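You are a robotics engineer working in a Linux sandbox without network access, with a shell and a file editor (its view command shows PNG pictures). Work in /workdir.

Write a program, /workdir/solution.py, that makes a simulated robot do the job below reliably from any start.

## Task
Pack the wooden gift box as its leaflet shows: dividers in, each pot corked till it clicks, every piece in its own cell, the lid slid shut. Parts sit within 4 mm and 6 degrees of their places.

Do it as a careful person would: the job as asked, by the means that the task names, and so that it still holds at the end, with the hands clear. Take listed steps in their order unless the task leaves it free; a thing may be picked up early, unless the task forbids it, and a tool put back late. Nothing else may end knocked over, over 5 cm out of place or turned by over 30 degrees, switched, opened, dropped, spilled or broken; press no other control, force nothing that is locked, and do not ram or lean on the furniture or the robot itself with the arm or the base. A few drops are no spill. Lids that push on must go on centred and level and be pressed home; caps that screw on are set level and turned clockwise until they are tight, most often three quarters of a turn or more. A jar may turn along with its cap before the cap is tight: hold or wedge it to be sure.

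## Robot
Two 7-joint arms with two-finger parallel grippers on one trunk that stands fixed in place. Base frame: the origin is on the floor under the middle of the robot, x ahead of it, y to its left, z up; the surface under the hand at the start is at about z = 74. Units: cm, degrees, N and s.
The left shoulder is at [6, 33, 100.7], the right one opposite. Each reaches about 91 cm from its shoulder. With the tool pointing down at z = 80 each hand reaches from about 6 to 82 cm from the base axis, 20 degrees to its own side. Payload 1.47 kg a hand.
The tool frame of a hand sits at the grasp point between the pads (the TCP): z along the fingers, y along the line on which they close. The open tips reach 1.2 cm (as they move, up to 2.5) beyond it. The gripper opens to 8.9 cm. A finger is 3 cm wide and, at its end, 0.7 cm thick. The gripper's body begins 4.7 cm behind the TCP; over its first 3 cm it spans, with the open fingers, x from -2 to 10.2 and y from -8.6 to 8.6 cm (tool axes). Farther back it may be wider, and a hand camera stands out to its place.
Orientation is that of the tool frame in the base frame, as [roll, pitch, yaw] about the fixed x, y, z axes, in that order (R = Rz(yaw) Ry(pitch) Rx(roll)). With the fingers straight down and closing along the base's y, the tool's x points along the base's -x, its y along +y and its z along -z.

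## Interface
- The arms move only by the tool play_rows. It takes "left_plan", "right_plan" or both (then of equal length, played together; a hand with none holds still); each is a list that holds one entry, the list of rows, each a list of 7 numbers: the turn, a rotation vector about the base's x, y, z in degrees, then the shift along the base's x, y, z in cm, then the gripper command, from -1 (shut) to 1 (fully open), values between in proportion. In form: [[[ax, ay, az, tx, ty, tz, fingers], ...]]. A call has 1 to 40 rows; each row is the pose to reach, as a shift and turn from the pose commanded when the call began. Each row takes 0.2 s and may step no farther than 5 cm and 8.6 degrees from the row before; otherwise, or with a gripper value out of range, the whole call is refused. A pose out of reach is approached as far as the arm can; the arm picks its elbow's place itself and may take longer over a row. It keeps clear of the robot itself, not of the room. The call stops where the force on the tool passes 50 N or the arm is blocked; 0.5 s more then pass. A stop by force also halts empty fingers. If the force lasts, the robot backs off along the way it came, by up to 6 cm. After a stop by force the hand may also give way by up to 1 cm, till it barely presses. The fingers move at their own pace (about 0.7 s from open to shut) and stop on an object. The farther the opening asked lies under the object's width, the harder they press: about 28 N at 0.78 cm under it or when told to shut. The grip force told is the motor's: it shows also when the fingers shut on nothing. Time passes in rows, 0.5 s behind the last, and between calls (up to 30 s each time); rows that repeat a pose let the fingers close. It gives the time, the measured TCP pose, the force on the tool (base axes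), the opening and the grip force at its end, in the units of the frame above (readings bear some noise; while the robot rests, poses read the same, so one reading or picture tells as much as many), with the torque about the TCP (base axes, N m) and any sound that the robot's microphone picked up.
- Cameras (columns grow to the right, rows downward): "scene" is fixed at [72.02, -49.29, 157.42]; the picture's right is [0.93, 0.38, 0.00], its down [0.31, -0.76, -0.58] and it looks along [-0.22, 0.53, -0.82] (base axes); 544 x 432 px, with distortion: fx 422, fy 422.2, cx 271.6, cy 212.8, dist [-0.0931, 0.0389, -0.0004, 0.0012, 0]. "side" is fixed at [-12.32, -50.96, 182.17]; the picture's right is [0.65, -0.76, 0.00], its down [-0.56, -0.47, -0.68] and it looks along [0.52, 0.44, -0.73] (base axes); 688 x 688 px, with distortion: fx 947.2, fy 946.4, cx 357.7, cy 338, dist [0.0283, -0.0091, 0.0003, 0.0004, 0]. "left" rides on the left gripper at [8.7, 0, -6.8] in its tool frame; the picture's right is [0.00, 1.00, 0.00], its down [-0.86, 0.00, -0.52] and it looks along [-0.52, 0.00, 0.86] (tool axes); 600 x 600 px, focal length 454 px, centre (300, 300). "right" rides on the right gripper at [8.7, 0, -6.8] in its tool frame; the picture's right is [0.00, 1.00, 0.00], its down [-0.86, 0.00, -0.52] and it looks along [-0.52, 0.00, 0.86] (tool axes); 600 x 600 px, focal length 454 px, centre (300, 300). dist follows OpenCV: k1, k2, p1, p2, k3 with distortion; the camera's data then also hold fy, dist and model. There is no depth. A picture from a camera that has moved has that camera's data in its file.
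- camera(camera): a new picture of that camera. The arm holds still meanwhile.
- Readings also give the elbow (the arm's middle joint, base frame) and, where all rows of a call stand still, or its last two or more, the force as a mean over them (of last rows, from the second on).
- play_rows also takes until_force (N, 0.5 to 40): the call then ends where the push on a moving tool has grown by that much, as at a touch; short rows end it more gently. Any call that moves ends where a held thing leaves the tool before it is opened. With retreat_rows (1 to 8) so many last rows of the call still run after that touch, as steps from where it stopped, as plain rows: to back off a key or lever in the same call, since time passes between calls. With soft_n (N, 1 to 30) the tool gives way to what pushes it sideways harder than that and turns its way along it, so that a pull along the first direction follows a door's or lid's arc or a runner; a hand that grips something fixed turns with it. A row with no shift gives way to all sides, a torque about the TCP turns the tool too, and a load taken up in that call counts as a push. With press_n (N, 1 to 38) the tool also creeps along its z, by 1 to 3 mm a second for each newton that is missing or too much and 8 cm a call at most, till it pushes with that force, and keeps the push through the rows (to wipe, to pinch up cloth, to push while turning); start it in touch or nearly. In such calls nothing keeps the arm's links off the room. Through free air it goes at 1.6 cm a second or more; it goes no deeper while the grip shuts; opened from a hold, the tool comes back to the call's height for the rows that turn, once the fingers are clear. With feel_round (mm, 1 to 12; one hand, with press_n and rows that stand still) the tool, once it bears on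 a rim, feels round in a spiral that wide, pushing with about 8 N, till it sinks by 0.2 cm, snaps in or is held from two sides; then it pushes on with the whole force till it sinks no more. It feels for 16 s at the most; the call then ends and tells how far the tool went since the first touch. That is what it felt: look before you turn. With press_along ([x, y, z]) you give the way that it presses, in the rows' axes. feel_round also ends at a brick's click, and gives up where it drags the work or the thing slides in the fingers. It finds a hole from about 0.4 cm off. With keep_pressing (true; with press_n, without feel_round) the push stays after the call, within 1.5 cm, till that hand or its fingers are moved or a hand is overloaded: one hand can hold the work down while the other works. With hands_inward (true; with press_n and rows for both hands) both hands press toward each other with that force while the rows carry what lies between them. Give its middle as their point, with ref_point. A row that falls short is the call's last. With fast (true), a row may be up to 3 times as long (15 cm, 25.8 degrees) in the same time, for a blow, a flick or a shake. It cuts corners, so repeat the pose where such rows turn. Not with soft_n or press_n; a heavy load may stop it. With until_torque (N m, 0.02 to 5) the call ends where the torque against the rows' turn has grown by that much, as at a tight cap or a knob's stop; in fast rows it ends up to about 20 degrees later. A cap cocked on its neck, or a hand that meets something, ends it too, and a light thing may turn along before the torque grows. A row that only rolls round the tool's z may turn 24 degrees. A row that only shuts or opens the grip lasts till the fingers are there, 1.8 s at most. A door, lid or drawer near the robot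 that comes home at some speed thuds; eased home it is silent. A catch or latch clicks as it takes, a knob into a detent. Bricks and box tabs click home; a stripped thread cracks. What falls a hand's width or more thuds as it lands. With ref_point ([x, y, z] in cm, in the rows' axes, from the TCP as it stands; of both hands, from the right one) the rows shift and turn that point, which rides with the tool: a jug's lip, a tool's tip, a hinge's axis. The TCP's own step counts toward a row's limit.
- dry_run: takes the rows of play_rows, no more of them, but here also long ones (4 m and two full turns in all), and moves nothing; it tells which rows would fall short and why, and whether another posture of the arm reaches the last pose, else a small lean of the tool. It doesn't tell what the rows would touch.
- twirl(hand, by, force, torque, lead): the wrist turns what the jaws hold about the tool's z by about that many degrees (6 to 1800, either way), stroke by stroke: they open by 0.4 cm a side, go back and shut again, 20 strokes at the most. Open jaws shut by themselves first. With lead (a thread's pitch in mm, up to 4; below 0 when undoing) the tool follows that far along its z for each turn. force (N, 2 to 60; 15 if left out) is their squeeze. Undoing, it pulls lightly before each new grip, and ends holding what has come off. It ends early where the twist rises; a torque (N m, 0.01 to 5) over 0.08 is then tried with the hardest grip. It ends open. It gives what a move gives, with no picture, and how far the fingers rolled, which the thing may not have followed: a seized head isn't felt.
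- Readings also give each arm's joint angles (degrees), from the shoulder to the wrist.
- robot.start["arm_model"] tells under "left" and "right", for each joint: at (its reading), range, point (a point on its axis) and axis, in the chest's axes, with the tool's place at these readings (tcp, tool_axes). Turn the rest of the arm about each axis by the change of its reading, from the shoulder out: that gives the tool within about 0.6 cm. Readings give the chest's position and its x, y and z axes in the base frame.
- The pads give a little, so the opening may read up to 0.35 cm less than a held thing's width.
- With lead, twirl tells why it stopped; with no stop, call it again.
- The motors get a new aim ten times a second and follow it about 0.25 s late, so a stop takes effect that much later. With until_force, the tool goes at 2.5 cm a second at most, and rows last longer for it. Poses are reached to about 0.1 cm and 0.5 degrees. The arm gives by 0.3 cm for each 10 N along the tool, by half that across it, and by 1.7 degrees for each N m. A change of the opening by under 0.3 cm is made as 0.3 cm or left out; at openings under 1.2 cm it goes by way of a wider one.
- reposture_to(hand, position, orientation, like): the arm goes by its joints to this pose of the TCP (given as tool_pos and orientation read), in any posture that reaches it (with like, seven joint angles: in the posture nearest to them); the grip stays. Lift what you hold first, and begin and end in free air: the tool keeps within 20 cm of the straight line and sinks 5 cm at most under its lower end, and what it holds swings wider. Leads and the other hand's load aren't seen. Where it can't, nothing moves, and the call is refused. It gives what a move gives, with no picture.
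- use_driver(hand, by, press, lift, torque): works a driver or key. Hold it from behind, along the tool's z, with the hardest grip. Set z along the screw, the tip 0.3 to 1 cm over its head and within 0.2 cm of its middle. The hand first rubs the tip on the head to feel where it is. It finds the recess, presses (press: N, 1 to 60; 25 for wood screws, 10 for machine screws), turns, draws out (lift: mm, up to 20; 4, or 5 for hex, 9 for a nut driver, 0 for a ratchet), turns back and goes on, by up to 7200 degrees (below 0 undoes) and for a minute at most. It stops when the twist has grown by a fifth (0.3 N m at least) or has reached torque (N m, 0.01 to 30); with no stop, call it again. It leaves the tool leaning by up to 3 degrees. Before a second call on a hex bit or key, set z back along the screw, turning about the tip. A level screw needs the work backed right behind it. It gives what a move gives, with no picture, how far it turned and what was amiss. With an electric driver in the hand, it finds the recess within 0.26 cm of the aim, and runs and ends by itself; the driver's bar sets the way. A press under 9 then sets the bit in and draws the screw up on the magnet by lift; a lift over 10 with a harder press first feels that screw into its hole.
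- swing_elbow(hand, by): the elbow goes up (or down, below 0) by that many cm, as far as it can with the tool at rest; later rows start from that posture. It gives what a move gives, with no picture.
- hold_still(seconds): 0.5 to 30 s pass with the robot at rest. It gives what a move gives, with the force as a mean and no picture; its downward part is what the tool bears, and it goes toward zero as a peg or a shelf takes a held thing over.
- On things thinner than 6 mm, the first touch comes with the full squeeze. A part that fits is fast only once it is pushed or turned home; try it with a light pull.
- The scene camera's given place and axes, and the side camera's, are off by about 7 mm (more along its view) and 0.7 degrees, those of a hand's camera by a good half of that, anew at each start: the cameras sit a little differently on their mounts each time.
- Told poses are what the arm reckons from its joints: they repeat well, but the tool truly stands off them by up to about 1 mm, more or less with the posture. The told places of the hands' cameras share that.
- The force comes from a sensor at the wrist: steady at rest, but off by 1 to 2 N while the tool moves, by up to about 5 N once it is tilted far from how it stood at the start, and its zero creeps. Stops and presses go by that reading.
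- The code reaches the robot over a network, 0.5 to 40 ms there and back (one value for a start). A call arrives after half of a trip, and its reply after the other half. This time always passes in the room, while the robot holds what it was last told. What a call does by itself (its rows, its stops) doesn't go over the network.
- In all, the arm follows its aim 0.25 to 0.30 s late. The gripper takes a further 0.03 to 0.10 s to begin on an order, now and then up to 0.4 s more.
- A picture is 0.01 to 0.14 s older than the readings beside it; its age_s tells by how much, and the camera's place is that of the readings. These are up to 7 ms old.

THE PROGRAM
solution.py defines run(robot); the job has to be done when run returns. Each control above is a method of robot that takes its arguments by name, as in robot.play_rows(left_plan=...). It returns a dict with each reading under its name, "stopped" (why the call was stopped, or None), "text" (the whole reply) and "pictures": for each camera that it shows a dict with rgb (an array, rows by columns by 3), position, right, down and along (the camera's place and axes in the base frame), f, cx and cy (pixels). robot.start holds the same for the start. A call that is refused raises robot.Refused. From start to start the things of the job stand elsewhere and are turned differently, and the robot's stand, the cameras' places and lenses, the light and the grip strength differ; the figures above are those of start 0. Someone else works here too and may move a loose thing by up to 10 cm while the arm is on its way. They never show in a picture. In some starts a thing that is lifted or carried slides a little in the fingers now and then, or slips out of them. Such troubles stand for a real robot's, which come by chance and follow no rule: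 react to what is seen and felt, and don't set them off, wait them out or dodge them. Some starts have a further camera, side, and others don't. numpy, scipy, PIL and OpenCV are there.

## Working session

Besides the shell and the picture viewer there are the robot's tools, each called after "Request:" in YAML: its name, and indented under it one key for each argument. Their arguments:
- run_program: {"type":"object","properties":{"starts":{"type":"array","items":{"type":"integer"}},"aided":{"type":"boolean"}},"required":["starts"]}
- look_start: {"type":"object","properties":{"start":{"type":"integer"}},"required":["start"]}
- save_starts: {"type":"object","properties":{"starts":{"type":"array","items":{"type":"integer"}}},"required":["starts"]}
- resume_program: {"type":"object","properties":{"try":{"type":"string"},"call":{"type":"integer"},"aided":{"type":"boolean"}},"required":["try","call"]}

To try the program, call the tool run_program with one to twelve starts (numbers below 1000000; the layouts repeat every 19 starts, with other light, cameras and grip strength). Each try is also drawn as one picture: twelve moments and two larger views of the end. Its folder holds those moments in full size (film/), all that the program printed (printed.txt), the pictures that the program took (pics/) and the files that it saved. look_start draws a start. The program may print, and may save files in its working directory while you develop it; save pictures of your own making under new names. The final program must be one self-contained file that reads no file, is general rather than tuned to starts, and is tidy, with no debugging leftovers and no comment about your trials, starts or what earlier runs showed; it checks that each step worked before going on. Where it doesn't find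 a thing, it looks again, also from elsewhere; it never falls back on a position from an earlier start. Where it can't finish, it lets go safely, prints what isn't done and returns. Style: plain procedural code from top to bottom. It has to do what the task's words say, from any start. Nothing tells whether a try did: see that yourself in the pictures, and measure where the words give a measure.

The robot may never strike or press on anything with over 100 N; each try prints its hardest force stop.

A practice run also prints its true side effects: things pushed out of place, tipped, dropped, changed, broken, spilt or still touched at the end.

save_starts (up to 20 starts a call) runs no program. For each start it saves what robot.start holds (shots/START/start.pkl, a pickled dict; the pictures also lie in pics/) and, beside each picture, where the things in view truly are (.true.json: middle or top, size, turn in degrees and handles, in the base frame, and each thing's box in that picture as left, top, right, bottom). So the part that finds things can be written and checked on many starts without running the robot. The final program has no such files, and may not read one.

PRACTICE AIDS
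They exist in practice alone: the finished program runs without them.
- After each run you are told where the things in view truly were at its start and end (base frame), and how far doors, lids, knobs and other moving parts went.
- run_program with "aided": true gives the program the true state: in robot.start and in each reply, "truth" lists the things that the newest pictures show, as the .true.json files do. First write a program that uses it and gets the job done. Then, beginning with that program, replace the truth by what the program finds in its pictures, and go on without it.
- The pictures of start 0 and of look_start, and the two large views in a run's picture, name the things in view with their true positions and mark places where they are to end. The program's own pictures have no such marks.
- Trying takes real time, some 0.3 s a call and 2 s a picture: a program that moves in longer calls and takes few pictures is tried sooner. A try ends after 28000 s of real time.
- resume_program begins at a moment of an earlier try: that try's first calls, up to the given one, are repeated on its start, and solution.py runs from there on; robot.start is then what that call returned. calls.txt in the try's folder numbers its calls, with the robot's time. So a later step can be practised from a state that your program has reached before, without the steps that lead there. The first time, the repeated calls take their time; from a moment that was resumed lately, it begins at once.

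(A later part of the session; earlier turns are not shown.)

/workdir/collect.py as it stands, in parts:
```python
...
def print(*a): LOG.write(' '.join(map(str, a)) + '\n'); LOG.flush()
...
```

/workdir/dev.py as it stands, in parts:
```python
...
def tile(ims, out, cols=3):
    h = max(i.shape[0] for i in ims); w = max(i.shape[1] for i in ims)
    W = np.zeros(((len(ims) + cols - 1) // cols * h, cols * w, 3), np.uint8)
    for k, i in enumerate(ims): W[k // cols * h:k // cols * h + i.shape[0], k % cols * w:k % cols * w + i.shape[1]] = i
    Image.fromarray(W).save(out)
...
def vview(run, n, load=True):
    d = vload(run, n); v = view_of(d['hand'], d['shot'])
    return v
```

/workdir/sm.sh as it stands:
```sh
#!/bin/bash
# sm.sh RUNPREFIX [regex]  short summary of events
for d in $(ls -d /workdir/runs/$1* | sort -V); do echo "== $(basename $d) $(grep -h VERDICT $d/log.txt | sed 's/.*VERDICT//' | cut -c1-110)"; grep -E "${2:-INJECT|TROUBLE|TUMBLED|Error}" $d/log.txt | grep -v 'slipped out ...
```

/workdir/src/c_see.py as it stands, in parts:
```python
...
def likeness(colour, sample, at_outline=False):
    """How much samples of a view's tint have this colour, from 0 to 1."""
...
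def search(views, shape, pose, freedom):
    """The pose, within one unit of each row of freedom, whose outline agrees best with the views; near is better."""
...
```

Request:
run_program:
  starts: [100,101,102,103,104,105,106,107]
  aided: true

```text
start 100: the program ran to its end; ended at 767 s after 414 calls; force stops 0; side effects: none; picture: runs/018_start100/film.png
truly, at the start (base frame, cm): gift box middle [69.8, -9.9, 77.7], turned -61.0 degrees; long divider middle [66.5, 14.1, 76.1], turned 0.0 degrees; short divider middle [66.5, 10.5, 76.1], turned 0.0 degrees; short divider middle [66.5, 6.9, 76.1], turned 0.0 degrees; red pot middle [52.6, 11.4, 76.2], turned 140.0 degrees; green pot middle [44.3, 14.8, 76.2], turned 57.0 degrees; purple pot middle [49.7, 3.3, 76.2], turned 52.0 degrees; yellow pot middle [54.7, -6.5, 76.2], turned -60.0 degrees; brass burner middle [49.2, -23.4, 76.8], turned -117.0 degrees; match holder middle [52.3, -14.8, 76.8], turned -44.0 degrees; sliding lid middle [62.8, -30.7, 75.0], turned 92.0 degrees; cork middle [48.9, -44.9, 75.0], turned 18.0 degrees; cork middle [45.9, -11.0, 75.0], turned 111.0 degrees; cork middle [42.9, -1.3, 75.0], turned 147.0 degrees; cork middle [49.1, -31.7, 75.0], turned -166.0 degrees; sandal packet middle [53.5, 25.5, 75.1], turned -87.0 degrees
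truly, at the end (base frame, cm): gift box middle [58.0, -3.9, 77.7], turned -61.0 degrees; long divider middle [58.1, -3.9, 76.3], turned -61.0 degrees; short divider middle [56.8, -1.6, 76.3], turned 29.0 degrees; short divider middle [59.3, -6.3, 76.3], turned 29.0 degrees; red pot middle [58.0, 1.9, 76.8], turned 80.0 degrees; green pot middle [62.8, -7.2, 76.8], turned 49.0 degrees; brass burner middle [55.9, -5.2, 77.4], turned -28.0 degrees; match holder middle [60.5, -2.6, 77.4], turned -45.0 degrees; sliding lid middle [58.2, -4.1, 81.6], turned -61.0 degrees; cork middle [58.2, -9.9, 79.4], turned 138.0 degrees; cork middle [62.8, -7.2, 79.4], turned -19.0 degrees; cork middle [58.0, 1.9, 79.4], turned 177.0 degrees; cork middle [53.2, -0.7, 79.4], turned -69.0 degrees; mould half middle [47.3, -55.0, 76.3], turned -90.0 degrees; mailer front wall middle [46.0, 51.0, 74.1], turned to 0.0 degrees (shut 90.0, open 0.0); mailer right front ear middle [46.2, 40.5, 74.1], turned to -0.0 degrees (shut 90.0, open 0.0)
truly, parts that move: mailer front wall turns from 90 (shut) to 0 (open) degrees: 0 at the start, 0 to 0 on the way, 0 at the end; mailer right front ear turns from 90 (shut) to 0 (open) degrees: -0 at the start, -0 to -0 on the way, -0 at the end
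The box is packed and shut.
VERDICT ok worst 0.28

start 101: the program ran to its end; ended at 970 s after 569 calls; force stops 0; side effects: none; picture: runs/018_start101/film.png
truly, at the start (base frame, cm): gift box middle [54.2, 0.3, 77.7], turned -104.0 degrees; long divider middle [51.5, 19.1, 76.1], turned 0.0 degrees; short divider middle [51.5, 15.5, 76.1], turned 0.0 degrees; short divider middle [51.5, 11.9, 76.1], turned 0.0 degrees; red pot middle [41.9, 8.1, 76.2], turned -92.0 degrees; green pot middle [30.4, 33.5, 76.2], turned -177.0 degrees; purple pot middle [40.5, -6.4, 76.2], turned 170.0 degrees; yellow pot middle [33.4, -4.2, 76.2], turned -65.0 degrees; brass burner middle [41.0, -19.3, 76.8], turned 30.0 degrees; match holder middle [31.1, 8.5, 76.8], turned 27.0 degrees; sliding lid middle [53.1, -29.3, 75.0], turned 180.0 degrees; cork middle [38.9, -28.1, 75.0], turned 88.0 degrees; cork middle [32.5, -28.4, 75.0], turned -61.0 degrees; cork middle [33.8, -22.4, 75.0], turned -129.0 degrees; cork middle [56.3, -19.1, 75.0], turned -39.0 degrees; sandal packet middle [38.5, 30.5, 75.1], turned -87.0 degrees
truly, at the end (base frame, cm): gift box middle [54.3, -1.8, 77.7], turned -105.0 degrees; red pot middle [58.1, 2.7, 76.8], turned -76.0 degrees; match holder middle [57.0, -2.4, 77.4], turned 22.0 degrees; sliding lid middle [54.2, -2.0, 81.6], turned -105.0 degrees; cork middle [58.1, 2.7, 79.4], turned 30.0 degrees; mould half middle [32.3, -50.0, 76.3], turned -90.0 degrees; mould half middle [38.8, -50.0, 76.3], turned -90.0 degrees; mailer right front ear middle [31.2, 45.5, 74.1], turned to -0.0 degrees (shut 90.0, open 0.0); mailer front wall middle [31.0, 56.0, 74.1], turned to 0.0 degrees (shut 90.0, open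 0.0); mailer right outer wall middle [38.5, 45.0, 74.1], turned to -0.0 degrees (shut 90.0, open 0.0); mailer middle [38.5, 56.0, 74.1], turned -90.0 degrees; mailer right wall top middle [38.5, 42.4, 74.1], turned to -0.0 degrees (shut 90.0, open 0.0); mailer right inner wall middle [38.5, 39.8, 74.1], turned to 0.0 degrees (shut 90.0, open 0.0); pin tamper middle [52.5, -46.0, 77.5], turned 0.0 degrees; mailer right back ear middle [45.8, 45.5, 74.1], turned to 0.0 degrees (shut 90.0, open 0.0); mailer left front ear middle [31.2, 66.5, 74.1], turned to -0.0 degrees (shut 90.0, open 0.0)
truly, parts that move: mailer right front ear turns from 90 (shut) to 0 (open) degrees: -0 at the start, -0 to -0 on the way, -0 at the end; mailer front wall turns from 90 (shut) to 0 (open) degrees: 0 at the start, 0 to 0 on the way, 0 at the end; mailer right outer wall turns from 90 (shut) to 0 (open) degrees: -0 at the start, -0 to -0 on the way, -0 at the end; mailer right wall top turns from 90 (shut) to 0 (open) degrees: -0 at the start, -0 to -0 on the way, -0 at the end; mailer right inner wall turns from 90 (shut) to 0 (open) degrees: 0 at the start, 0 to 0 on the way, 0 at the end; mailer right back ear turns from 90 (shut) to 0 (open) degrees: 0 at the start, 0 to 0 on the way, 0 at the end; mailer left front ear turns from 90 (shut) to 0 (open) degrees: -0 at the start, -0 to -0 on the way, -0 at the end
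Looking again: the cork 4 is not where it was.
The box is packed and shut.
VERDICT ok worst 0.21

start 102: the program ran to its end; ended at 676 s after 377 calls; force stops 0; side effects: none; picture: runs/018_start102/film.png
truly, at the start (base frame, cm): gift box middle [63.1, -9.3, 77.7], turned -53.0 degrees; long divider middle [61.5, 19.1, 76.1], turned 0.0 degrees; short divider middle [61.5, 15.5, 76.1], turned 0.0 degrees; short divider middle [61.5, 11.9, 76.1], turned 0.0 degrees; red pot middle [47.7, -0.9, 76.2], turned -59.0 degrees; green pot middle [41.9, 11.1, 76.2], turned -77.0 degrees; purple pot middle [36.9, -11.9, 76.2], turned 1.0 degrees; yellow pot middle [46.4, -10.6, 76.2], turned 37.0 degrees; brass burner middle [41.0, -35.8, 76.8], turned 82.0 degrees; match holder middle [49.4, -34.3, 76.8], turned -7.0 degrees; sliding lid middle [65.0, -32.3, 75.0], turned 52.0 degrees; cork middle [49.0, 14.9, 75.0], turned -175.0 degrees; cork middle [56.8, 6.2, 75.0], turned 47.0 degrees; cork middle [44.7, -18.6, 75.0], turned -113.0 degrees; cork middle [39.0, -24.2, 75.0], turned 6.0 degrees; sandal packet middle [48.5, 30.5, 75.1], turned -87.0 degrees
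truly, at the end (base frame, cm): gift box middle [58.1, -5.9, 77.7], turned -90.0 degrees; long divider middle [58.1, -5.9, 76.3], turned -90.0 degrees; short divider middle [58.1, -3.2, 76.3], turned 0.0 degrees; short divider middle [58.1, -8.5, 76.3], turned 0.0 degrees; red pot middle [60.6, -0.7, 76.8], turned -47.0 degrees; green pot middle [60.7, -11.0, 76.8], turned -70.0 degrees; purple pot middle [55.4, -11.1, 76.8], turned -47.0 degrees; yellow pot middle [55.5, -0.7, 76.8], turned 67.0 degrees; brass burner middle [55.6, -5.9, 77.4], turned 163.0 degrees; match holder middle [60.9, -5.8, 77.4], turned 74.0 degrees; sliding lid middle [58.1, -6.1, 81.6], turned -90.0 degrees; cork middle [60.7, -11.0, 79.4], turned -168.0 degrees; cork middle [60.6, -0.7, 79.4], turned -29.0 degrees; cork middle [55.5, -0.7, 79.4], turned 16.0 degrees; cork middle [55.4, -11.1, 79.4], turned -173.0 degrees; mould half middle [42.3, -50.0, 76.3], turned -90.0 degrees
truly, parts that move: mailer right front ear turns from 90 (shut) to 0 (open) degrees: -0 at the start, -0 to -0 on the way, -0 at the end
The box is packed and shut.
VERDICT ok worst 0.21

start 103: the program ran to its end; ended at 664 s after 385 calls; force stops 0; side effects: none; picture: runs/018_start103/film.png
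truly, at the start (base frame, cm): gift box middle [64.2, 11.8, 77.7], turned -92.0 degrees; long divider middle [61.5, 34.1, 76.1], turned 0.0 degrees; short divider middle [61.5, 30.5, 76.1], turned 0.0 degrees; short divider middle [61.5, 26.9, 76.1], turned 0.0 degrees; red pot middle [40.0, 14.3, 76.2], turned -64.0 degrees; green pot middle [49.1, 33.4, 76.2], turned 17.0 degrees; purple pot middle [44.8, 24.7, 76.2], turned 127.0 degrees; yellow pot middle [53.2, 5.9, 76.2], turned 115.0 degrees; brass burner middle [45.2, -0.3, 76.8], turned 148.0 degrees; match holder middle [52.2, 26.4, 76.8], turned -20.0 degrees; sliding lid middle [62.3, -7.8, 75.0], turned 22.0 degrees; cork middle [39.0, -0.5, 75.0], turned 100.0 degrees; cork middle [41.6, -15.5, 75.0], turned -2.0 degrees; cork middle [47.0, -11.4, 75.0], turned 88.0 degrees; cork middle [39.7, -10.0, 75.0], turned -43.0 degrees; pin tamper middle [62.5, -31.0, 77.5], turned 0.0 degrees
truly, at the end (base frame, cm): gift box middle [60.3, 12.1, 77.7], turned -93.0 degrees; long divider middle [60.3, 12.1, 76.3], turned -93.0 degrees; short divider middle [60.4, 14.8, 76.3], turned -3.0 degrees; short divider middle [60.1, 9.5, 76.3], turned -3.0 degrees; red pot middle [63.3, 17.4, 76.8], turned 26.0 degrees; green pot middle [62.6, 6.8, 76.8], turned 82.0 degrees; purple pot middle [57.3, 7.0, 76.8], turned -144.0 degrees; yellow pot middle [57.8, 17.4, 76.8], turned 121.0 degrees; brass burner middle [57.6, 12.2, 77.4], turned 85.0 degrees; match holder middle [63.0, 12.0, 77.4], turned -12.0 degrees; sliding lid middle [60.2, 11.9, 81.6], turned -93.0 degrees; cork middle [63.3, 17.4, 79.4], turned 110.0 degrees; cork middle [57.3, 7.0, 79.4], turned 126.0 degrees; cork middle [57.8, 17.4, 79.4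], turned -155.0 degrees; cork middle [62.6, 6.8, 79.4], turned 44.0 degrees; filling plate middle [42.0, -57.0, 74.5], turned -90.0 degrees
truly, parts that move: mailer right front ear turns from 90 (shut) to 0 (open) degrees: -0 at the start, -0 to -0 on the way, -0 at the end
The box is packed and shut.
VERDICT ok worst 0.19

start 104: the program ran to its end; ended at 691 s after 383 calls; force stops 0; side effects: none; picture: runs/018_start104/film.png
truly, at the start (base frame, cm): gift box middle [53.6, -7.5, 77.7], turned 86.0 degrees; long divider middle [56.5, 14.1, 76.1], turned 0.0 degrees; short divider middle [56.5, 10.5, 76.1], turned 0.0 degrees; short divider middle [56.5, 6.9, 76.1], turned 0.0 degrees; red pot middle [47.2, 18.8, 76.2], turned -34.0 degrees; green pot middle [44.9, 6.9, 76.2], turned -136.0 degrees; purple pot middle [35.7, 20.8, 76.2], turned 91.0 degrees; yellow pot middle [35.4, -16.3, 76.2], turned -122.0 degrees; brass burner middle [37.0, 1.5, 76.8], turned -42.0 degrees; match holder middle [67.5, -18.1, 76.8], turned -146.0 degrees; sliding lid middle [62.3, -35.4, 75.0], turned -102.0 degrees; cork middle [38.4, -6.0, 75.0], turned -79.0 degrees; cork middle [48.0, -33.8, 75.0], turned -83.0 degrees; cork middle [48.8, -22.5, 75.0], turned -119.0 degrees; cork middle [36.0, -43.5, 75.0], turned 121.0 degrees; sandal packet middle [43.5, 25.5, 75.1], turned -87.0 degrees
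truly, at the end (base frame, cm): gift box middle [53.9, -8.2, 77.7], turned 86.0 degrees; long divider middle [53.9, -8.2, 76.3], turned 86.0 degrees; short divider middle [53.7, -10.8, 76.3], turned -4.0 degrees; short divider middle [54.1, -5.6, 76.3], turned -4.0 degrees; red pot middle [50.8, -13.1, 76.8], turned 53.0 degrees; green pot middle [51.6, -2.8, 76.8], turned -107.0 degrees; purple pot middle [56.9, -3.3, 76.8], turned 86.0 degrees; yellow pot middle [56.3, -13.3, 76.8], turned -76.0 degrees; brass burner middle [56.5, -8.3, 77.4], turned -15.0 degrees; match holder middle [51.4, -7.9, 77.4], turned -89.0 degrees; sliding lid middle [53.8, -7.9, 81.6], turned 86.0 degrees; cork middle [50.8, -13.1, 79.4], turned 40.0 degrees; cork middle [56.3, -13.3, 79.4], turned -7.0 degrees; cork middle [51.6, -2.8, 79.4], turned -51.0 degrees; cork middle [56.9, -3.3, 79.4], turned -156.0 degrees; mould half middle [37.3, -55.0, 76.3], turned -90.0 degrees
truly, parts that move: mailer front wall turns from 90 (shut) to 0 (open) degrees: 0 at the start, 0 to 0 on the way, 0 at the end
The box is packed and shut.
VERDICT ok worst 0.39

start 105: the program ran to its end; ended at 778 s after 422 calls; force stops 0; side effects: none; picture: runs/018_start105/film.png
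truly, at the start (base frame, cm): gift box middle [65.3, -9.5, 77.7], turned 8.0 degrees; long divider middle [61.5, 14.1, 76.1], turned 0.0 degrees; short divider middle [61.5, 10.5, 76.1], turned 0.0 degrees; short divider middle [61.5, 6.9, 76.1], turned 0.0 degrees; red pot middle [42.9, -10.7, 76.2], turned 178.0 degrees; green pot middle [42.7, 1.6, 76.2], turned -157.0 degrees; purple pot middle [50.8, 0.9, 76.2], turned 49.0 degrees; yellow pot middle [45.5, 11.2, 76.2], turned 12.0 degrees; brass burner middle [72.5, -29.5, 76.8], turned -3.0 degrees; match holder middle [47.0, -30.5, 76.8], turned -67.0 degrees; sliding lid middle [60.4, -33.1, 75.0], turned -85.0 degrees; cork middle [49.8, -22.2, 75.0], turned 175.0 degrees; cork middle [50.2, -16.3, 75.0], turned 84.0 degrees; cork middle [47.9, -37.5, 75.0], turned -152.0 degrees; cork middle [49.0, -9.4, 75.0], turned 155.0 degrees; sandal packet middle [48.5, 25.5, 75.1], turned -87.0 degrees
truly, at the end (base frame, cm): gift box middle [60.0, -6.1, 77.7], turned 80.0 degrees; long divider middle [60.0, -6.1, 76.3], turned 79.0 degrees; short divider middle [59.6, -8.7, 76.3], turned -10.0 degrees; short divider middle [60.5, -3.5, 76.3], turned 170.0 degrees; red pot middle [56.5, -10.7, 76.8], turned -163.0 degrees; green pot middle [58.4, -0.6, 76.8], turned -77.0 degrees; purple pot middle [63.7, -1.4, 76.8], turned 99.0 degrees; yellow pot middle [61.7, -11.7, 76.8], turned 31.0 degrees; brass burner middle [62.5, -6.5, 77.4], turned 16.0 degrees; match holder middle [57.5, -5.7, 77.4], turned -7.0 degrees; sliding lid middle [60.0, -5.9, 81.6], turned 80.0 degrees; cork middle [61.7, -11.7, 79.4], turned -136.0 degrees; cork middle [58.4, -0.6, 79.4], turned -156.0 degrees; cork middle [63.7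, -1.4, 79.4], turned 97.0 degrees; cork middle [56.5, -10.7, 79.4], turned 23.0 degrees; mould half middle [42.3, -55.0, 76.3], turned -90.0 degrees
truly, parts that move: mailer front wall turns from 90 (shut) to 0 (open) degrees: 0 at the start, 0 to 0 on the way, 0 at the end
The box is packed and shut.
VERDICT ok worst 0.20

start 106: the program ran to its end; ended at 806 s after 454 calls; force stops 0; side effects: none; picture: runs/018_start106/film.png
truly, at the start (base frame, cm): gift box middle [60.1, 15.0, 77.7], turned -91.0 degrees; long divider middle [66.5, 34.1, 76.1], turned 0.0 degrees; short divider middle [66.5, 30.5, 76.1], turned 0.0 degrees; short divider middle [66.5, 26.9, 76.1], turned 0.0 degrees; red pot middle [44.7, 20.7, 76.2], turned 61.0 degrees; green pot middle [53.0, 28.4, 76.2], turned -81.0 degrees; purple pot middle [50.9, 38.3, 76.2], turned -80.0 degrees; yellow pot middle [74.3, 15.1, 76.2], turned -24.0 degrees; brass burner middle [78.0, 5.8, 76.8], turned 53.0 degrees; match holder middle [60.3, -6.4, 76.8], turned 162.0 degrees; sliding lid middle [76.7, -14.6, 75.0], turned -128.0 degrees; cork middle [63.2, 0.4, 75.0], turned -20.0 degrees; cork middle [48.0, 2.6, 75.0], turned 26.0 degrees; cork middle [67.9, 2.4, 75.0], turned 1.0 degrees; cork middle [54.3, 1.6, 75.0], turned -93.0 degrees; sandal packet middle [53.5, 45.5, 75.1], turned -87.0 degrees
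truly, at the end (base frame, cm): gift box middle [60.4, 14.4, 77.7], turned -92.0 degrees; long divider middle [60.4, 14.4, 76.3], turned -92.0 degrees; short divider middle [60.5, 17.0, 76.3], turned -2.0 degrees; short divider middle [60.3, 11.7, 76.3], turned -2.0 degrees; red pot middle [63.1, 19.4, 76.8], turned 147.0 degrees; green pot middle [62.7, 9.2, 76.8], turned -2.0 degrees; purple pot middle [57.6, 9.3, 76.8], turned -11.0 degrees; yellow pot middle [57.8, 19.6, 76.8], turned 57.0 degrees; brass burner middle [57.9, 14.4, 77.4], turned 141.0 degrees; match holder middle [63.1, 14.2, 77.4], turned -110.0 degrees; sliding lid middle [60.3, 14.2, 81.6], turned -92.0 degrees; cork middle [57.8, 19.6, 79.4], turned 89.0 degrees; cork middle [63.1, 19.4, 79.4], turned 171.0 degrees; cork middle [57.6, 9.3, 79.4], turned 90.0 degrees; cork middle [62.7, 9.2, 79.4], turned 7.0 degrees; filling plate middle [47.0, -57.0, 74.5], turned -90.0 degrees
truly, parts that move: mailer right front ear turns from 90 (shut) to 0 (open) degrees: -0 at the start, -0 to -0 on the way, -0 at the end
The box is packed and shut.
VERDICT ok worst 0.25

start 107: the program ran to its end; ended at 1142 s after 737 calls; force stops 0; side effects: none; picture: runs/018_start107/film.png
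truly, at the start (base frame, cm): gift box middle [66.9, 2.9, 77.7], turned -177.0 degrees; long divider middle [61.5, 29.1, 76.1], turned 0.0 degrees; short divider middle [61.5, 25.5, 76.1], turned 0.0 degrees; short divider middle [61.5, 21.9, 76.1], turned 0.0 degrees; red pot middle [44.8, 4.8, 76.2], turned -176.0 degrees; green pot middle [48.6, 27.7, 76.2], turned 46.0 degrees; purple pot middle [51.6, 17.4, 76.2], turned -55.0 degrees; yellow pot middle [40.1, 32.5, 76.2], turned 163.0 degrees; brass burner middle [47.3, -11.2, 76.8], turned 116.0 degrees; match holder middle [42.0, -25.7, 76.8], turned 110.0 degrees; sliding lid middle [61.0, -19.7, 75.0], turned -101.0 degrees; cork middle [36.8, 4.7, 75.0], turned -100.0 degrees; cork middle [49.5, -2.8, 75.0], turned -40.0 degrees; cork middle [53.2, 8.4, 75.0], turned -145.0 degrees; cork middle [40.9, -10.5, 75.0], turned -100.0 degrees; pin tamper middle [62.5, -36.0, 77.5], turned 0.0 degrees
truly, at the end (base frame, cm): gift box middle [62.1, 2.2, 77.7], turned -117.0 degrees; long divider middle [48.2, 11.2, 75.7], turned -75.0 degrees; short divider middle [61.5, 25.5, 76.1], turned 0.0 degrees; short divider middle [61.5, 21.9, 76.1], turned 0.0 degrees; red pot middle [44.8, 4.8, 76.2], turned -176.0 degrees; green pot middle [48.6, 27.7, 76.2], turned 46.0 degrees; purple pot middle [51.6, 17.4, 76.2], turned -55.0 degrees; yellow pot middle [40.1, 32.5, 76.2], turned 163.0 degrees; brass burner middle [47.3, -11.2, 76.8], turned 116.0 degrees; match holder middle [42.0, -25.7, 76.8], turned 110.0 degrees; sliding lid middle [61.0, -19.7, 75.0], turned -101.0 degrees; cork middle [36.8, 4.7, 75.0], turned -100.0 degrees; cork middle [49.5, -2.8, 75.0], turned -40.0 degrees; cork middle [53.2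, 8.4, 75.0], turned -145.0 degrees; cork middle [40.9, -10.5, 75.0], turned -100.0 degrees; mould half middle [42.3, -40.0, 76.3], turned -90.0 degrees
truly, parts that move: mailer right inner wall turns from 90 (shut) to 0 (open) degrees: 0 at the start, 0 to 0 on the way, 0 at the end
Looking again: the box is not where it was.
Looking again: the long divider was put down to be gripped anew.
Looking again: the long divider was not found.
Looking again: the long divider was not found.
Looking again: the long divider was not found.
Looking again: the long divider was not found.
Not done: long divider, first short divider, second short divider, red pot, green pot, burner, match holder, yellow pot, purple pot, lid.
VERDICT BAD long divider [ -1.71 -16.47  -0.6 ] tilt 0; short divider [-19.93  -9.48  -0.2 ] tilt 0; short divider [-14.63  -9.48  -0.2 ] tilt 0 (14) worst 34.89
```

```bash
cd /workdir; grep " end " runs/018_start104/log.txt | cut -c1-80; grep -n -E "TROUBLE|TUMBLED|THINGS|set_aside|seek_flat|fit \['box'\].* 0\.[0-4]" runs/018_start107/log.txt | cut -c1-170 | head -24
```

```text
 690.7 end long divider [-0.  0. -0.] 0
 690.7 end short divider [-0.04 -0.02 -0.  ] 0
 690.7 end short divider [ 0.04  0.02 -0.  ] 0
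 690.7 end sliding lid [ 0.09  0.12 -0.05] 0
 690.7 end brass burner [0.08 0.05 0.  ] 0
 690.7 end match holder [ 0.12 -0.14  0.  ] 0
 690.7 end red pot [ 0.2  0.1 -0. ] 0
 690.7 end cork [0.2 0.1 0. ] 0
 690.7 end green pot [-0.07  0.02 -0.  ] 0
 690.7 end cork [-0.07  0.02  0.  ] 0
 690.7 end yellow pot [ 0.38 -0.1  -0.  ] 0
 690.7 end cork [ 0.38 -0.1   0.  ] 0
 690.7 end purple pot [-0.2 -0.  -0. ] 0
 690.7 end cork [-0.2 -0.   0. ] 0
69:  63.5     THINGS box:67,3,0.0,t0 stand:61,25,0.0,t0 long divider:61,29,0.4,t0 first short divider:61,25,0.4,t0 second short divider:61,22,0.4,t0 lid:61,-20,0.0,t0 red
78:  93.0     fit ['box'] ([66.74 2.84 74.00 y-177.5 t0.0] 0.81) moved [ 0.04 -0.04 -0.    0.  ] err [-0.16 -0.06  0.04] -0.5
95: 112.8   fit ['box'] ([62.03 2.10 74.00 y-117.6 t0.0] 0.91) moved [-0.06  0.08  0.03  0.  ] err [-0.07 -0.1   0.04] -0.6
124: 140.2     fit ['box'] ([62.02 2.19 74.00 y-117.6 t0.0] 0.42) moved [-0.02 -0.01  0.08  0.  ] err [-0.08 -0.01  0.04] -0.6
125: 140.2     TROUBLE the box is not where it was
174: 191.1       TUMBLED at [39.6 31.2 78.4] score 0.91 tilt 1 c [40.18 32.37 76.23] true yellow pot 0 err [ 0.08 -0.13  0.03]
175: 191.1     THINGS stand:61,25,0.0,t0 first short divider:61,25,0.4,t0 second short divider:61,22,0.4,t0 box:62,2,0.0,t0 lid:61,-20,0.0,t0 red pot:45,5,0.0,t0 green po
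176: 191.1   set_aside left
189: 223.7   TROUBLE the long divider was put down to be gripped anew
221: 255.4     seek_flat . long divider
247: 296.8       TUMBLED at [61.42 29.05 76.15] score 0.13 tilt 125 c [63.04 29.63 76.33] true short divider 0 err [1.54 4.13 0.23]
273: 335.2     seek_flat . long divider
299: 371.3       TUMBLED at [61.42 29.05 76.15] score 0.12 tilt 134 c [63.01 29.31 76.48] true short divider 0 err [1.51 3.81 0.38]
325: 410.1     seek_flat . long divider
351: 445.9       TUMBLED at [61.42 29.05 76.15] score 0.12 tilt 125 c [62.95 29.64 76.32] true short divider 0 err [1.45 4.14 0.22]
352: 445.9     THINGS stand:61,25,0.0,t0 first short divider:61,25,0.4,t0 second short divider:61,22,0.4,t0 box:62,2,0.0,t0 lid:61,-20,0.0,t0 red pot:45,5,0.0,t0 green po
382: 484.5     seek_flat . long divider
408: 524.6       TUMBLED at [61.42 29.05 76.15] score 0.13 tilt 124 c [62.47 29.55 76.61] true short divider 0 err [0.97 4.05 0.51]
434: 562.8     seek_flat . long divider
460: 598.6       TUMBLED at [61.42 29.05 76.15] score 0.13 tilt 119 c [59.71 29.8  76.35] true short divider 0 err [-1.79  4.3   0.25]
486: 636.4     seek_flat . long divider
512: 673.8       TUMBLED at [61.42 29.05 76.15] score 0.12 tilt 119 c [63.07 29.76 76.38] true short divider 0 err [1.57 4.26 0.28]
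513: 673.8     THINGS stand:61,25,0.0,t0 first short divider:61,25,0.4,t0 second short divider:61,22,0.4,t0 box:62,2,0.0,t0 lid:61,-20,0.0,t0 red pot:45,5,0.0,t0 green po
543: 711.8     seek_flat . long divider
```

```bash
cd /workdir && ./sm.sh 018 "TROUBLE" | head -30; grep -h -E "feel .* (6 0.25|10 0.25) ->" runs/018_start10[0-6]/log.txt | sed 's/.*\] //' | sort | uniq -c | awk '{printf "%s:%s(%s) ", $2, $5, $1}'
```

```text
== 018_start100  ok worst 0.28
== 018_start101  ok worst 0.21
 506.9 TROUBLE the cork 4 is not where it was
== 018_start102  ok worst 0.21
== 018_start103  ok worst 0.19
== 018_start104  ok worst 0.39
== 018_start105  ok worst 0.20
== 018_start106  ok worst 0.25
== 018_start107  BAD long divider [ -1.71 -16.47  -0.6 ] tilt 0; short divider [-19.93  -9.48  -0.2 ] tilt 0; short divider [-
 140.2 TROUBLE the box is not where it was
 223.7 TROUBLE the long divider was put down to be gripped anew
10:0.47(1) 10:0.48(1) 10:0.49(1) 10:0.53(2) 10:0.54(2) 10:0.55(4) 10:0.56(2) 10:0.57(2) 10:0.58(2) 10:0.59(1) 10:0.60(2) 10:0.61(1) 6:-0.00(1) 6:-0.01(2) 6:-0.02(1) 6:-0.03(1) 6:0.01(5) 6:0.02(3) 6:0.03(4) 6:0.04(2) 6:0.05(1) 6:0.06(1) 
```

```bash
cd /workdir && cat > tmp/endstat.py <<'EOF'
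import glob,re,sys,numpy as np
D={}
for pre in sys.argv[1:]:
  for f in glob.glob(f'/workdir/runs/{pre}*/log.txt'):
    T=open(f).read()
    if 'VERDICT ok' not in T: continue
    for n,e in re.findall(r' end (.*?) \[(.*?)\]',T):
        if n!='cork': D.setdefault(n,[]).append([float(x) for x in e.split()])
for n,e in D.items():
    e=np.array(e); r=np.linalg.norm(e,axis=1); print(n.ljust(14),len(e),'mean',e.mean(0).round(2),'sd',e.std(0).round(2),'top',np.sort(r)[-4:].round(2))
EOF
python3 tmp/endstat.py 012 013 014 015 016 018; sed -n 118,124p runs/018_start107/log.txt | cut -c1-150; grep -n " pic " runs/018_start107/log.txt | awk -F: '$1>189 && $1<247' | awk '{printf "%s ", $(NF-1)}'
```

```text
long divider   16 mean [0.02 0.01 0.  ] sd [0.04 0.03 0.  ] top [0.1  0.1  0.1  0.14]
short divider  32 mean [0.02 0.   0.  ] sd [0.04 0.05 0.  ] top [0.09 0.1  0.11 0.13]
sliding lid    16 mean [ 0.04  0.   -0.05] sd [0.06 0.06 0.  ] top [0.12 0.12 0.16 0.22]
brass burner   16 mean [0.03 0.1  0.  ] sd [0.07 0.09 0.  ] top [0.21 0.22 0.23 0.27]
match holder   16 mean [0.03 0.02 0.  ] sd [0.08 0.11 0.  ] top [0.18 0.19 0.19 0.2 ]
red pot        16 mean [0.14 0.   0.  ] sd [0.11 0.09 0.  ] top [0.25 0.25 0.28 0.29]
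green pot      16 mean [-0.14 -0.04  0.  ] sd [0.11 0.12 0.  ] top [0.25 0.31 0.32 0.36]
yellow pot     16 mean [ 0.15 -0.04  0.  ] sd [0.09 0.07 0.  ] top [0.23 0.23 0.26 0.39]
purple pot     16 mean [-0.11 -0.05  0.  ] sd [0.1  0.09 0.  ] top [0.2  0.24 0.29 0.36]
 135.2   . 81 play l 4  [61.42 29.07 80.61 y-180.1 t0.2] w 0.28 F [-0.1, 0.0, 0.1] M [0.0, -0.02, 0.0] j [6, -4, 6]  
 135.2   hover_over left box . 0.50
 135.2     travel left [57.26 5.08 87.37 y62.4 t0.0]
 140.2       . 82 play l 22  [57.29 5.09 87.40 y62.1 t0.1] w 0.28 F [-0.3, 0.2, 0.1] M [-0.04, -0.05, -0.01] j [30, -17, -79]  
 140.2     pic 22 left
 140.2     HELD long divider [ 0.01 -0.09  0.01] tilt 0 yaw -0.1
 140.2     fit ['box'] ([62.02 2.19 74.00 y-117.6 t0.0] 0.42) moved [-0.02 -0.01  0.08  0.  ] err [-0.08 -0.01  0.04] -0.6
35 36 37 38 39 40 41 42 43 44 45 46 47 48 49 50 
```

```bash
cd /workdir && cat > tmp/v5.py <<'EOF'
exec(open('/workdir/dev.py').read())
run=sys.argv[1]; ims=[]
for a in sys.argv[2:]:
    n,col=a.split(':'); v=vview(run,int(n)); im=(255*(v['rgb']/220).clip(0,1)**.7).astype(np.uint8); im[v['tint'][...,3]<.5]//=2
    lk=(likeness(col,v['tint'],True)*255).astype(np.uint8)
    ims.append(np.vstack([cv2.resize(im,None,fx=.5,fy=.5,interpolation=cv2.INTER_AREA),cv2.resize(np.dstack([lk]*3),None,fx=.5,fy=.5,interpolation=cv2.INTER_AREA)]))
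tile(ims,'/workdir/tmp/o.png',4)
EOF
python3 tmp/v5.py 018_start107 22:wood 35:ply 38:ply 42:ply; sed -n '/^def search/,/^def from_above/p' src/c_see.py | grep -v "^$"
```

```text
def search(views, shape, pose, freedom):
    """The pose, within one unit of each row of freedom, whose outline agrees best with the views; near is better."""
    for span, gap in ((1, 0.3), (0.3, 0.1)):
        amounts = lattice(*[np.linspace(-span, span, 9)] * len(freedom))
        steps = amounts @ freedom
        score = agreement(views, shape, pose, steps, gap) - 0.06 * np.linalg.norm(amounts, axis=1)
        best = score > score.max() - 0.01
        middle = np.linalg.norm(steps - steps[best].mean(axis=0), axis=1)
        pose = nudged(pose, steps[np.where(best, middle, np.inf).argmin()])
    return pose
def edge_hits(view, shape, pose, reach):
    """Edge points of the shape, their normals, and where along these the picture changes most; also how many show."""
    spots, normals = edge_points(view, shape, pose)
    uv, offsets = project(view, apply(pose, spots)), np.arange(-reach - 1, reach + 1.01, 0.25)
    line = uv[:, None] + offsets[:, None] * normals[:, None]
    profile = sum(sample(view['rgb'], line + k * normals[:, None, ::-1] * [1, -1]) for k in (-2, -1, 0, 1, 2)) / 5
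    change = np.linalg.norm(profile[:, 8:] - profile[:, :-8], axis=2)
    offsets, peak = offsets[4:-4], change.argmax(axis=1)
    weight = (change - 0.8 * change.max(axis=1, keepdims=True)).clip(0) * (abs(offsets - offsets[peak, None]) < 2)
    hits = uv + ((weight @ offsets) / (weight.sum(axis=1) + 1e-9))[:, None] * normals
    shown = sample(view['tint'], line)[..., 3].min(axis=1) > 0.99
    clear = shown & (peak > 0) & (peak < len(offsets) - 1) & (change.max(axis=1) > 7)
    return spots[clear], normals[clear], hits[clear], shown.sum()
def misses(view, pose, found):
    spots, normals, hits, _ = found
    return ((project(view, apply(pose, spots)) - hits) * normals).sum(axis=1)
def refine(views, shape, pose, freedom):
    """Draw the shape's edges onto those in the views. Returns the pose and the share of edge points met."""
    amounts = np.zeros(len(freedom))
    for reach in (4, 2.5, 2):
        found = [edge_hits(view, shape, nudged(pose, amounts @ freedom), reach) for view in views]
        def errors(trial):
            moved = nudged(pose, trial @ freedom)
            return np.concatenate([misses(view, moved, f) for view, f in zip(views, found)] + [trial * 0.5])
        result = least_squares(errors, amounts, loss='cauchy', f_scale=0.6, xtol=1e-4, ftol=1e-4)
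        amounts = result.x
    met = (abs(result.fun[:-len(freedom)]) < 1).sum() / (sum(f[3] for f in found) + 5)
    return nudged(pose, amounts @ freedom), met
def on_table(span, turn=0.0):
    """The freedom to slide on the table by span and to turn there by turn."""
    rows = [[0, 0, 0, span, 0, 0], [0, 0, 0, 0, span, 0]] + [[0, 0, turn, 0, 0, 0]] * bool(turn)
    return np.array(rows, float)
def fit(views, shape, pose, freedom):
    """The best pose near the given one, with a score from 0 to 1 for its colours and its edges."""
    found = [refine(views, shape, start, freedom) for start in (pose, search(views, shape, pose, freedom))]
    return max(((pose, (agreement(views, shape, pose, np.zeros((1, 6)), 0.18)[0] + met) / 2) for pose, met in found),
               key=lambda entry: entry[1])
def calibrate(views, box):
    """Fit the mount of one hand's camera and the box's pose together. Returns both and the share of edges met."""
    shape, slide = SHAPES['box'], on_table(1, 1)
    values = np.zeros(9)
    for span, reach in ((1.6, 2), (0.5, 2), (0, 4), (0, 2.5), (0, 2)):
        found = []
        for view in views:
            view = {**view, 'camera': view['camera'] @ nudged(np.eye(4), values[:6])}
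            pose = nudged(box, values[6:] @ slide)
            if span:
                pose = search([view], shape, pose, np.eye(6)[3:] * span)
                pose, _ = refine([view], shape, pose, np.diag([1, 1, 1, 0.5, 0.5, 0.5]))
            found.append(edge_hits(view, shape, pose, reach))
        def errors(trial):
            mount, pose = nudged(np.eye(4), trial[:6]), nudged(box, trial[6:] @ slide)
            return np.concatenate([misses({**view, 'camera': view['camera'] @ mount}, pose, f)
                                   for view, f in zip(views, found)] + [trial * 0.5])
        result = least_squares(errors, values, loss='cauchy', f_scale=2 if span else 0.6, ftol=1e-5)
        values = result.x
    met = (abs(result.fun[:-9]) < 1).sum() / (sum(f[3] for f in found) + 50)
    return nudged(np.eye(4), values[:6]), nudged(box, values[6:] @ slide), met
# ---------------------------------------------------------------- finding things on the table
CELL = 0.4
# What marks a large thing from above: a colour, its height, and the width of the band in which it shows.
PLAN_LOOK = {'box': ('wood', 4.7, 2.5), 'lid': ('cream', 0.33, 0.8), 'rack': ('ply', 2.1, 0.8),
             'long flat': ('ply', 0.3, 1.3), 'short flat': ('ply', 0.3, 1.3)}
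GRID = np.stack(np.meshgrid(np.arange(16, 96, CELL), np.arange(-64, 64, CELL), indexing='ij'), axis=-1)
def disc(cells):
    return (np.hypot(*np.mgrid[-cells:cells + 1, -cells:cells + 1]) <= cells + 0.3).astype(np.uint8)
def from_above(views, colour, height):
```

View /workdir/tmp/o.png

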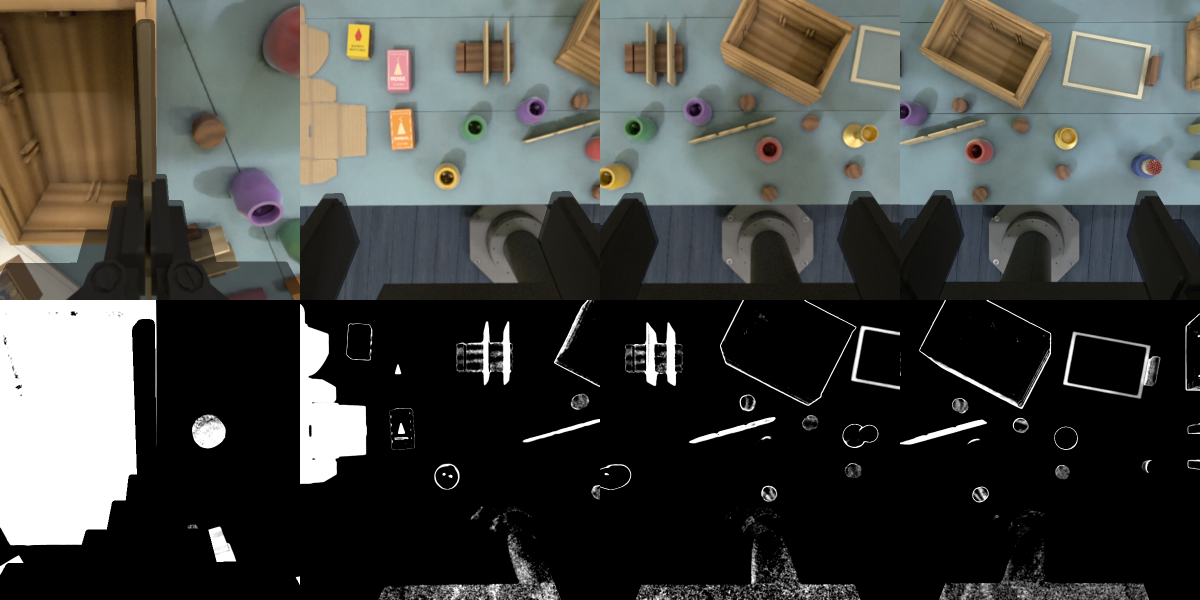

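```bash
cd /workdir && cat > tmp/hs.py <<'EOF'
import glob,re,sys,numpy as np
D={};R={}
for pre in sys.argv[1:]:
  for f in glob.glob(f'/workdir/runs/{pre}*/log.txt'):
    L=open(f).read().splitlines(); ctx=''
    for i,l in enumerate(L):
        m=re.search(r' (fit_divider|fit_piece|fit_lid) ?(.*)',l)
        if m: ctx=m.group(1)+' '+(m.group(2).split()[-2] if 'div' in m.group(1) else ''); piece=m.group(2)
        m=re.search(r"fit \['(.*?)'\] \(\[.*?\] (\S+)\)",l)
        if m and 'check_place' in L[i+1]:
            nxt=' '.join(L[i+2:i+5]); key=(m.group(1).split()[-1], (ctx+(' rim' if 'reseat' in nxt else '')) if m.group(1)=='box' else '')
            D.setdefault(key,[]).append(float(m.group(2)))
        m=re.search(r'feel .*\] 5 0.30 -> (\S+)',l)
        if m and 'fit_piece' in ctx: R.setdefault(piece,[]).append((float(m.group(1))-0.15))
for k,v in sorted(D.items()): print(k,len(v),np.sort(v)[:5],np.median(v))
for k,v in R.items(): print(k,np.percentile(v,[0,25,50,75,100]).round(2))
EOF
python3 tmp/hs.py 013 014 015 016 018; grep -A6 -B3 -E "feel .*\] 5 0.30 ->" runs/018_start104/log.txt | grep -E " \. [0-9]+ |feel" | cut -c1-140 | sed -n '1,5p;21,25p'
```

```text
('box', '') 40 [0.81 0.81 0.82 0.83 0.84] 0.89
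('box', 'fit_divider long') 32 [0.71 0.75 0.77 0.78 0.79] 0.84
('box', 'fit_divider long rim') 28 [0.57 0.6  0.6  0.61 0.64] 0.705
('box', 'fit_divider short') 40 [0.77 0.81 0.85 0.85 0.85] 0.91
('box', 'fit_divider short rim') 38 [0.73 0.8  0.8  0.81 0.81] 0.87
('box', 'fit_lid ') 29 [0.67 0.68 0.72 0.72 0.72] 0.78
('box', 'fit_lid  rim') 14 [0.85 0.86 0.87 0.87 0.87] 0.89
('box', 'fit_piece ') 101 [0.75 0.78 0.81 0.82 0.83] 0.92
('burner', '') 36 [0.57 0.57 0.58 0.58 0.58] 0.66
('cork', '') 141 [0.46 0.58 0.58 0.59 0.6 ] 0.83
('corked', '') 180 [0.5  0.52 0.52 0.55 0.55] 0.71
('flat', '') 13 [0.66 0.69 0.83 0.87 0.88] 0.89
('holder', '') 32 [0.59 0.65 0.67 0.7  0.71] 0.76
('lid', '') 37 [0.43 0.48 0.5  0.5  0.51] 0.7
('long', '') 28 [0.66 0.69 0.71 0.73 0.73] 0.78
('pot', '') 80 [0.54 0.58 0.64 0.64 0.65] 0.785
('short', '') 41 [0.51 0.51 0.57 0.63 0.67] 0.75
red pot [0.52 0.7  0.73 0.8  0.84]
green pot [0.   0.7  0.72 0.8  0.82]
burner [-0.04 -0.01  0.    0.01  0.04]
match holder [-0.02 -0.01  0.    0.03  0.27]
yellow pot [0.03 0.64 0.7  0.76 0.83]
purple pot [-0.12  0.71  0.72  0.76  0.83]
 313.9   . 177 play l 24 {'until_force': 5} [50.74 -12.52 83.43 y-183.9 t0.4] w 2.76 F [-0.1, 0.3, -0.9] M [-0.04, -0.01, -0.01] j [-5, 4, 4
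 315.8   . 178 play l 7 {'until_force': 5} [50.76 -12.59 82.34 y-183.8 t0.4] w 2.76 F [0.3, -0.4, 0.6] M [-0.03, -0.03, 0.01] j [-5, 4, 40] 
 315.8   feel left [50.68 -12.51 81.39 y-183.9 t0.1] 5 0.30 -> 0.95
 316.7     . 179 play l 1  [50.73 -12.58 82.34 y-183.8 t0.4] w 3.24 F [-0.1, 0.0, -0.2] M [-0.01, 0.0, -0.01] j [-5, 4, 40]  
 318.1     . 180 play l 4  [50.79 -12.60 87.82 y-183.8 t0.3] w 3.24 F [0.3, 0.1, -0.5] M [0.0, 0.04, -0.01] j [-5, 3, 40]  
 438.8   feel right [51.09 -7.43 80.23 y-183.6 t0.5] 5 0.30 -> 0.15
 439.8     . 249 play r 1  [51.07 -7.40 80.21 y-183.3 t0.4] w 3.04 F [0.3, 0.3, 0.7] M [-0.04, 0.03, 0.01] j [11, -6, 37]  
 441.2     . 250 play r 4  [51.17 -7.46 85.85 y-183.4 t0.4] w 3.04 F [0.2, 0.6, 0.3] M [-0.09, 0.02, 0.01] j [12, -4, 36]  
 495.0   . 283 play r 24 {'until_force': 5} [56.22 -12.96 83.43 y-183.6 t0.3] w 2.76 F [0.1, 0.2, 0.0] M [-0.03, -0.01, 0.01] j [10, -5, 29]
 497.2   . 284 play r 7 {'until_force': 5} [56.24 -12.90 81.59 y-183.6 t0.3] w 2.76 F [0.2, 0.2, 1.0] M [0.0, -0.01, 0.01] j [10, -6, 29] st
```

```bash
cd /workdir && grep -h -B1 "TROUBLE .* is not where it was" runs/01[0-8]*/log.txt | grep fit | sed -e 's/  */ /g' -e 's/(\[.*\]\( [-0-9.]*\))/\1/' | cut -c1-120; echo; grep -h -A1 "fit \['lid'\]" runs/01[3-8]*/log.txt | sed -e 's/  */ /g' | paste - - - | grep -E "\] 0\.[45][0-9]\)" | sed -e 's/(\[.*\]\( [-0-9.]*\))/\1/' | cut -c1-170
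```

```text
 430.1 fit ['cork']  0.00 moved [0. 0. 0. 0.] err [-2.12 6.74 0.04] 94.0
 351.7 fit ['red pot']  0.00 moved [0. 0. 0. 0.] err [-0.04 -0.11 -5.9 ] -84.0
 481.6 fit ['cork']  0.03 moved [ 0. -0.04 -0.04 0. ] err [-5.53 -0.44 0.04] -178.0
 187.5 fit ['long']  0.05 moved [0.32 0.16 0.4 0. ] err [0.13 4.01 0. ] 0.3
 237.6 fit ['long']  0.05 moved [-2.45 0.08 0.46 0. ] err [0.06 4.07 0. ] -2.4
 287.8 fit ['long']  0.05 moved [ 0.05 -0.57 0.43 0. ] err [-0.6 4.04 0. ] 0.1
 340.7 fit ['long']  0.06 moved [-0.33 -0.03 0.44 0. ] err [-0.05 4.05 0. ] -0.3
 126.8 fit ['box']  0.42 moved [-0.03 0.83 -0.23 0. ] err [ 0.81 -0.22 0.04] -0.0
 718.0 fit ['yellow pot']  0.30 moved [ 0. -1.15 -0.16 0. ] err [-1.21 -0.23 0. ] -47.0
 973.1 fit ['yellow pot']  0.27 moved [ 0. -1.09 -0.18 0. ] err [-1.15 -0.25 0. ] 153.1
1090.1 fit ['cork']  0.00 moved [0. 0. 0. 0.] err [-5.3 -2.6 0.04] -138.1
1287.4 fit ['yellow pot']  0.27 moved [ 0. -1.07 0.08 0. ] err [-1.13 0.01 0. ] 117.0
1410.3 fit ['yellow pot']  0.26 moved [ 0. -1.24 0.34 0. ] err [-1.24 0.18 0. ] 157.8
 371.4 fit ['red corked']  0.19 moved [ 0. -1.02 0.01 0. ] err [-0.92 -0. 0.72] -131.0
 487.5 fit ['red corked']  0.23 moved [ 0. -1.1 -0.1 0. ] err [-1. -0.13 0.72] -105.0
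 603.8 fit ['red corked']  0.18 moved [ 0. -1. 0.1 0. ] err [-0.88 0.06 0.72] -159.2
 719.5 fit ['red corked']  0.14 moved [ 0. -1.05 -0.03 0. ] err [-0.95 -0.06 0.72] -163.5
 100.4 fit ['cork']  0.00 moved [0. 0. 0. 0.] err [0.18 0.12 0.04] 101.0
 531.3 fit ['short']  0.04 moved [ 0.45 0.01 -0.3 0. ] err [ 1.42 12.44 -0.2 ] -77.6
 453.5 fit ['cork']  0.01 moved [ 0. 0.01 -0. 0. ] err [-6.27 0.96 0.04] 93.0
 87.1 fit ['box']  0.21 moved [-2.61 1.78 0.58 0. ] err [0.07 5.52 0.04] 1.0
1211.6 fit ['lid']  0.20 moved [ 0.62 -0.06 -0.29 0. ] err [-0.01 -0.63 4.1 ] 1.1
 506.9 fit ['cork']  0.02 moved [ 0. 0.08 -0.05 0. ] err [-6.39 -0.37 0.04] -88.0
 140.2 fit ['box']  0.42 moved [-0.02 -0.01 0.08 0. ] err [-0.08 -0.01 0.04] -0.6

 718.6 fit ['lid']  0.50 moved [-0.06 -0.05 -0.06 0. ] err [-0.01 0.06 0.2 ] 0.5	 718.6 check_place . lid 0.80 0.35 -> 0.09	--
1180.0 fit ['lid']  0.48 moved [ 0.02 -0.02 0.09 0. ] err [0.11 0.07 0.2 ] -0.3	1180.0 check_place . lid 0.80 0.35 -> 0.10	--
 909.2 fit ['lid']  0.56 moved [-0.03 -0.02 -0.05 0. ] err [ 0.06 -0.15 0.2 ] -0.1	 909.2 check_place . lid 0.80 0.35 -> 0.05	--
1300.2 fit ['lid']  0.43 moved [ 0.44 -0.06 -0.03 0. ] err [ 0.01 -0.18 0.2 ] 0.5	1300.2 check_place . lid 0.80 0.35 -> 0.13	--
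 763.1 fit ['lid']  0.55 moved [ 0.04 0.05 -0.03 0. ] err [-0.09 -0.06 0.2 ] -0.3	 763.1 check_place . lid 0.80 0.35 -> 0.06	--
 966.1 fit ['lid']  0.57 moved [-0.07 -0.04 -0.04 0. ] err [-0.05 -0.08 0.2 ] 0.1	 966.1 check_place . lid 0.80 0.35 -> 0.07	--
 672.4 fit ['lid']  0.57 moved [-0.02 -0.04 -0.04 0. ] err [-0.07 -0.04 0.2 ] 0.2	 672.4 check_place . lid 0.80 0.35 -> 0.06	--
 660.9 fit ['lid']  0.51 moved [-0.02 -0.08 -0.07 0. ] err [-0.11 -0.11 0.2 ] 0.5	 660.9 check_place . lid 0.80 0.35 -> 0.10	--
 686.8 fit ['lid']  0.57 moved [ 0. -0.04 0.07 0. ] err [-0.01 0.04 0.2 ] -0.0	 686.8 check_place . lid 0.80 0.35 -> 0.08	--
 774.3 fit ['lid']  0.51 moved [ 0.14 -0.02 0.06 0. ] err [0.01 0.05 0.2 ] -0.6	 774.3 check_place . lid 0.80 0.35 -> 0.08	--
 802.3 fit ['lid']  0.50 moved [ 0. -0.07 -0.06 0. ] err [-0.02 -0.13 0.2 ] 0.3	 802.3 check_place . lid 0.80 0.35 -> 0.09	
```

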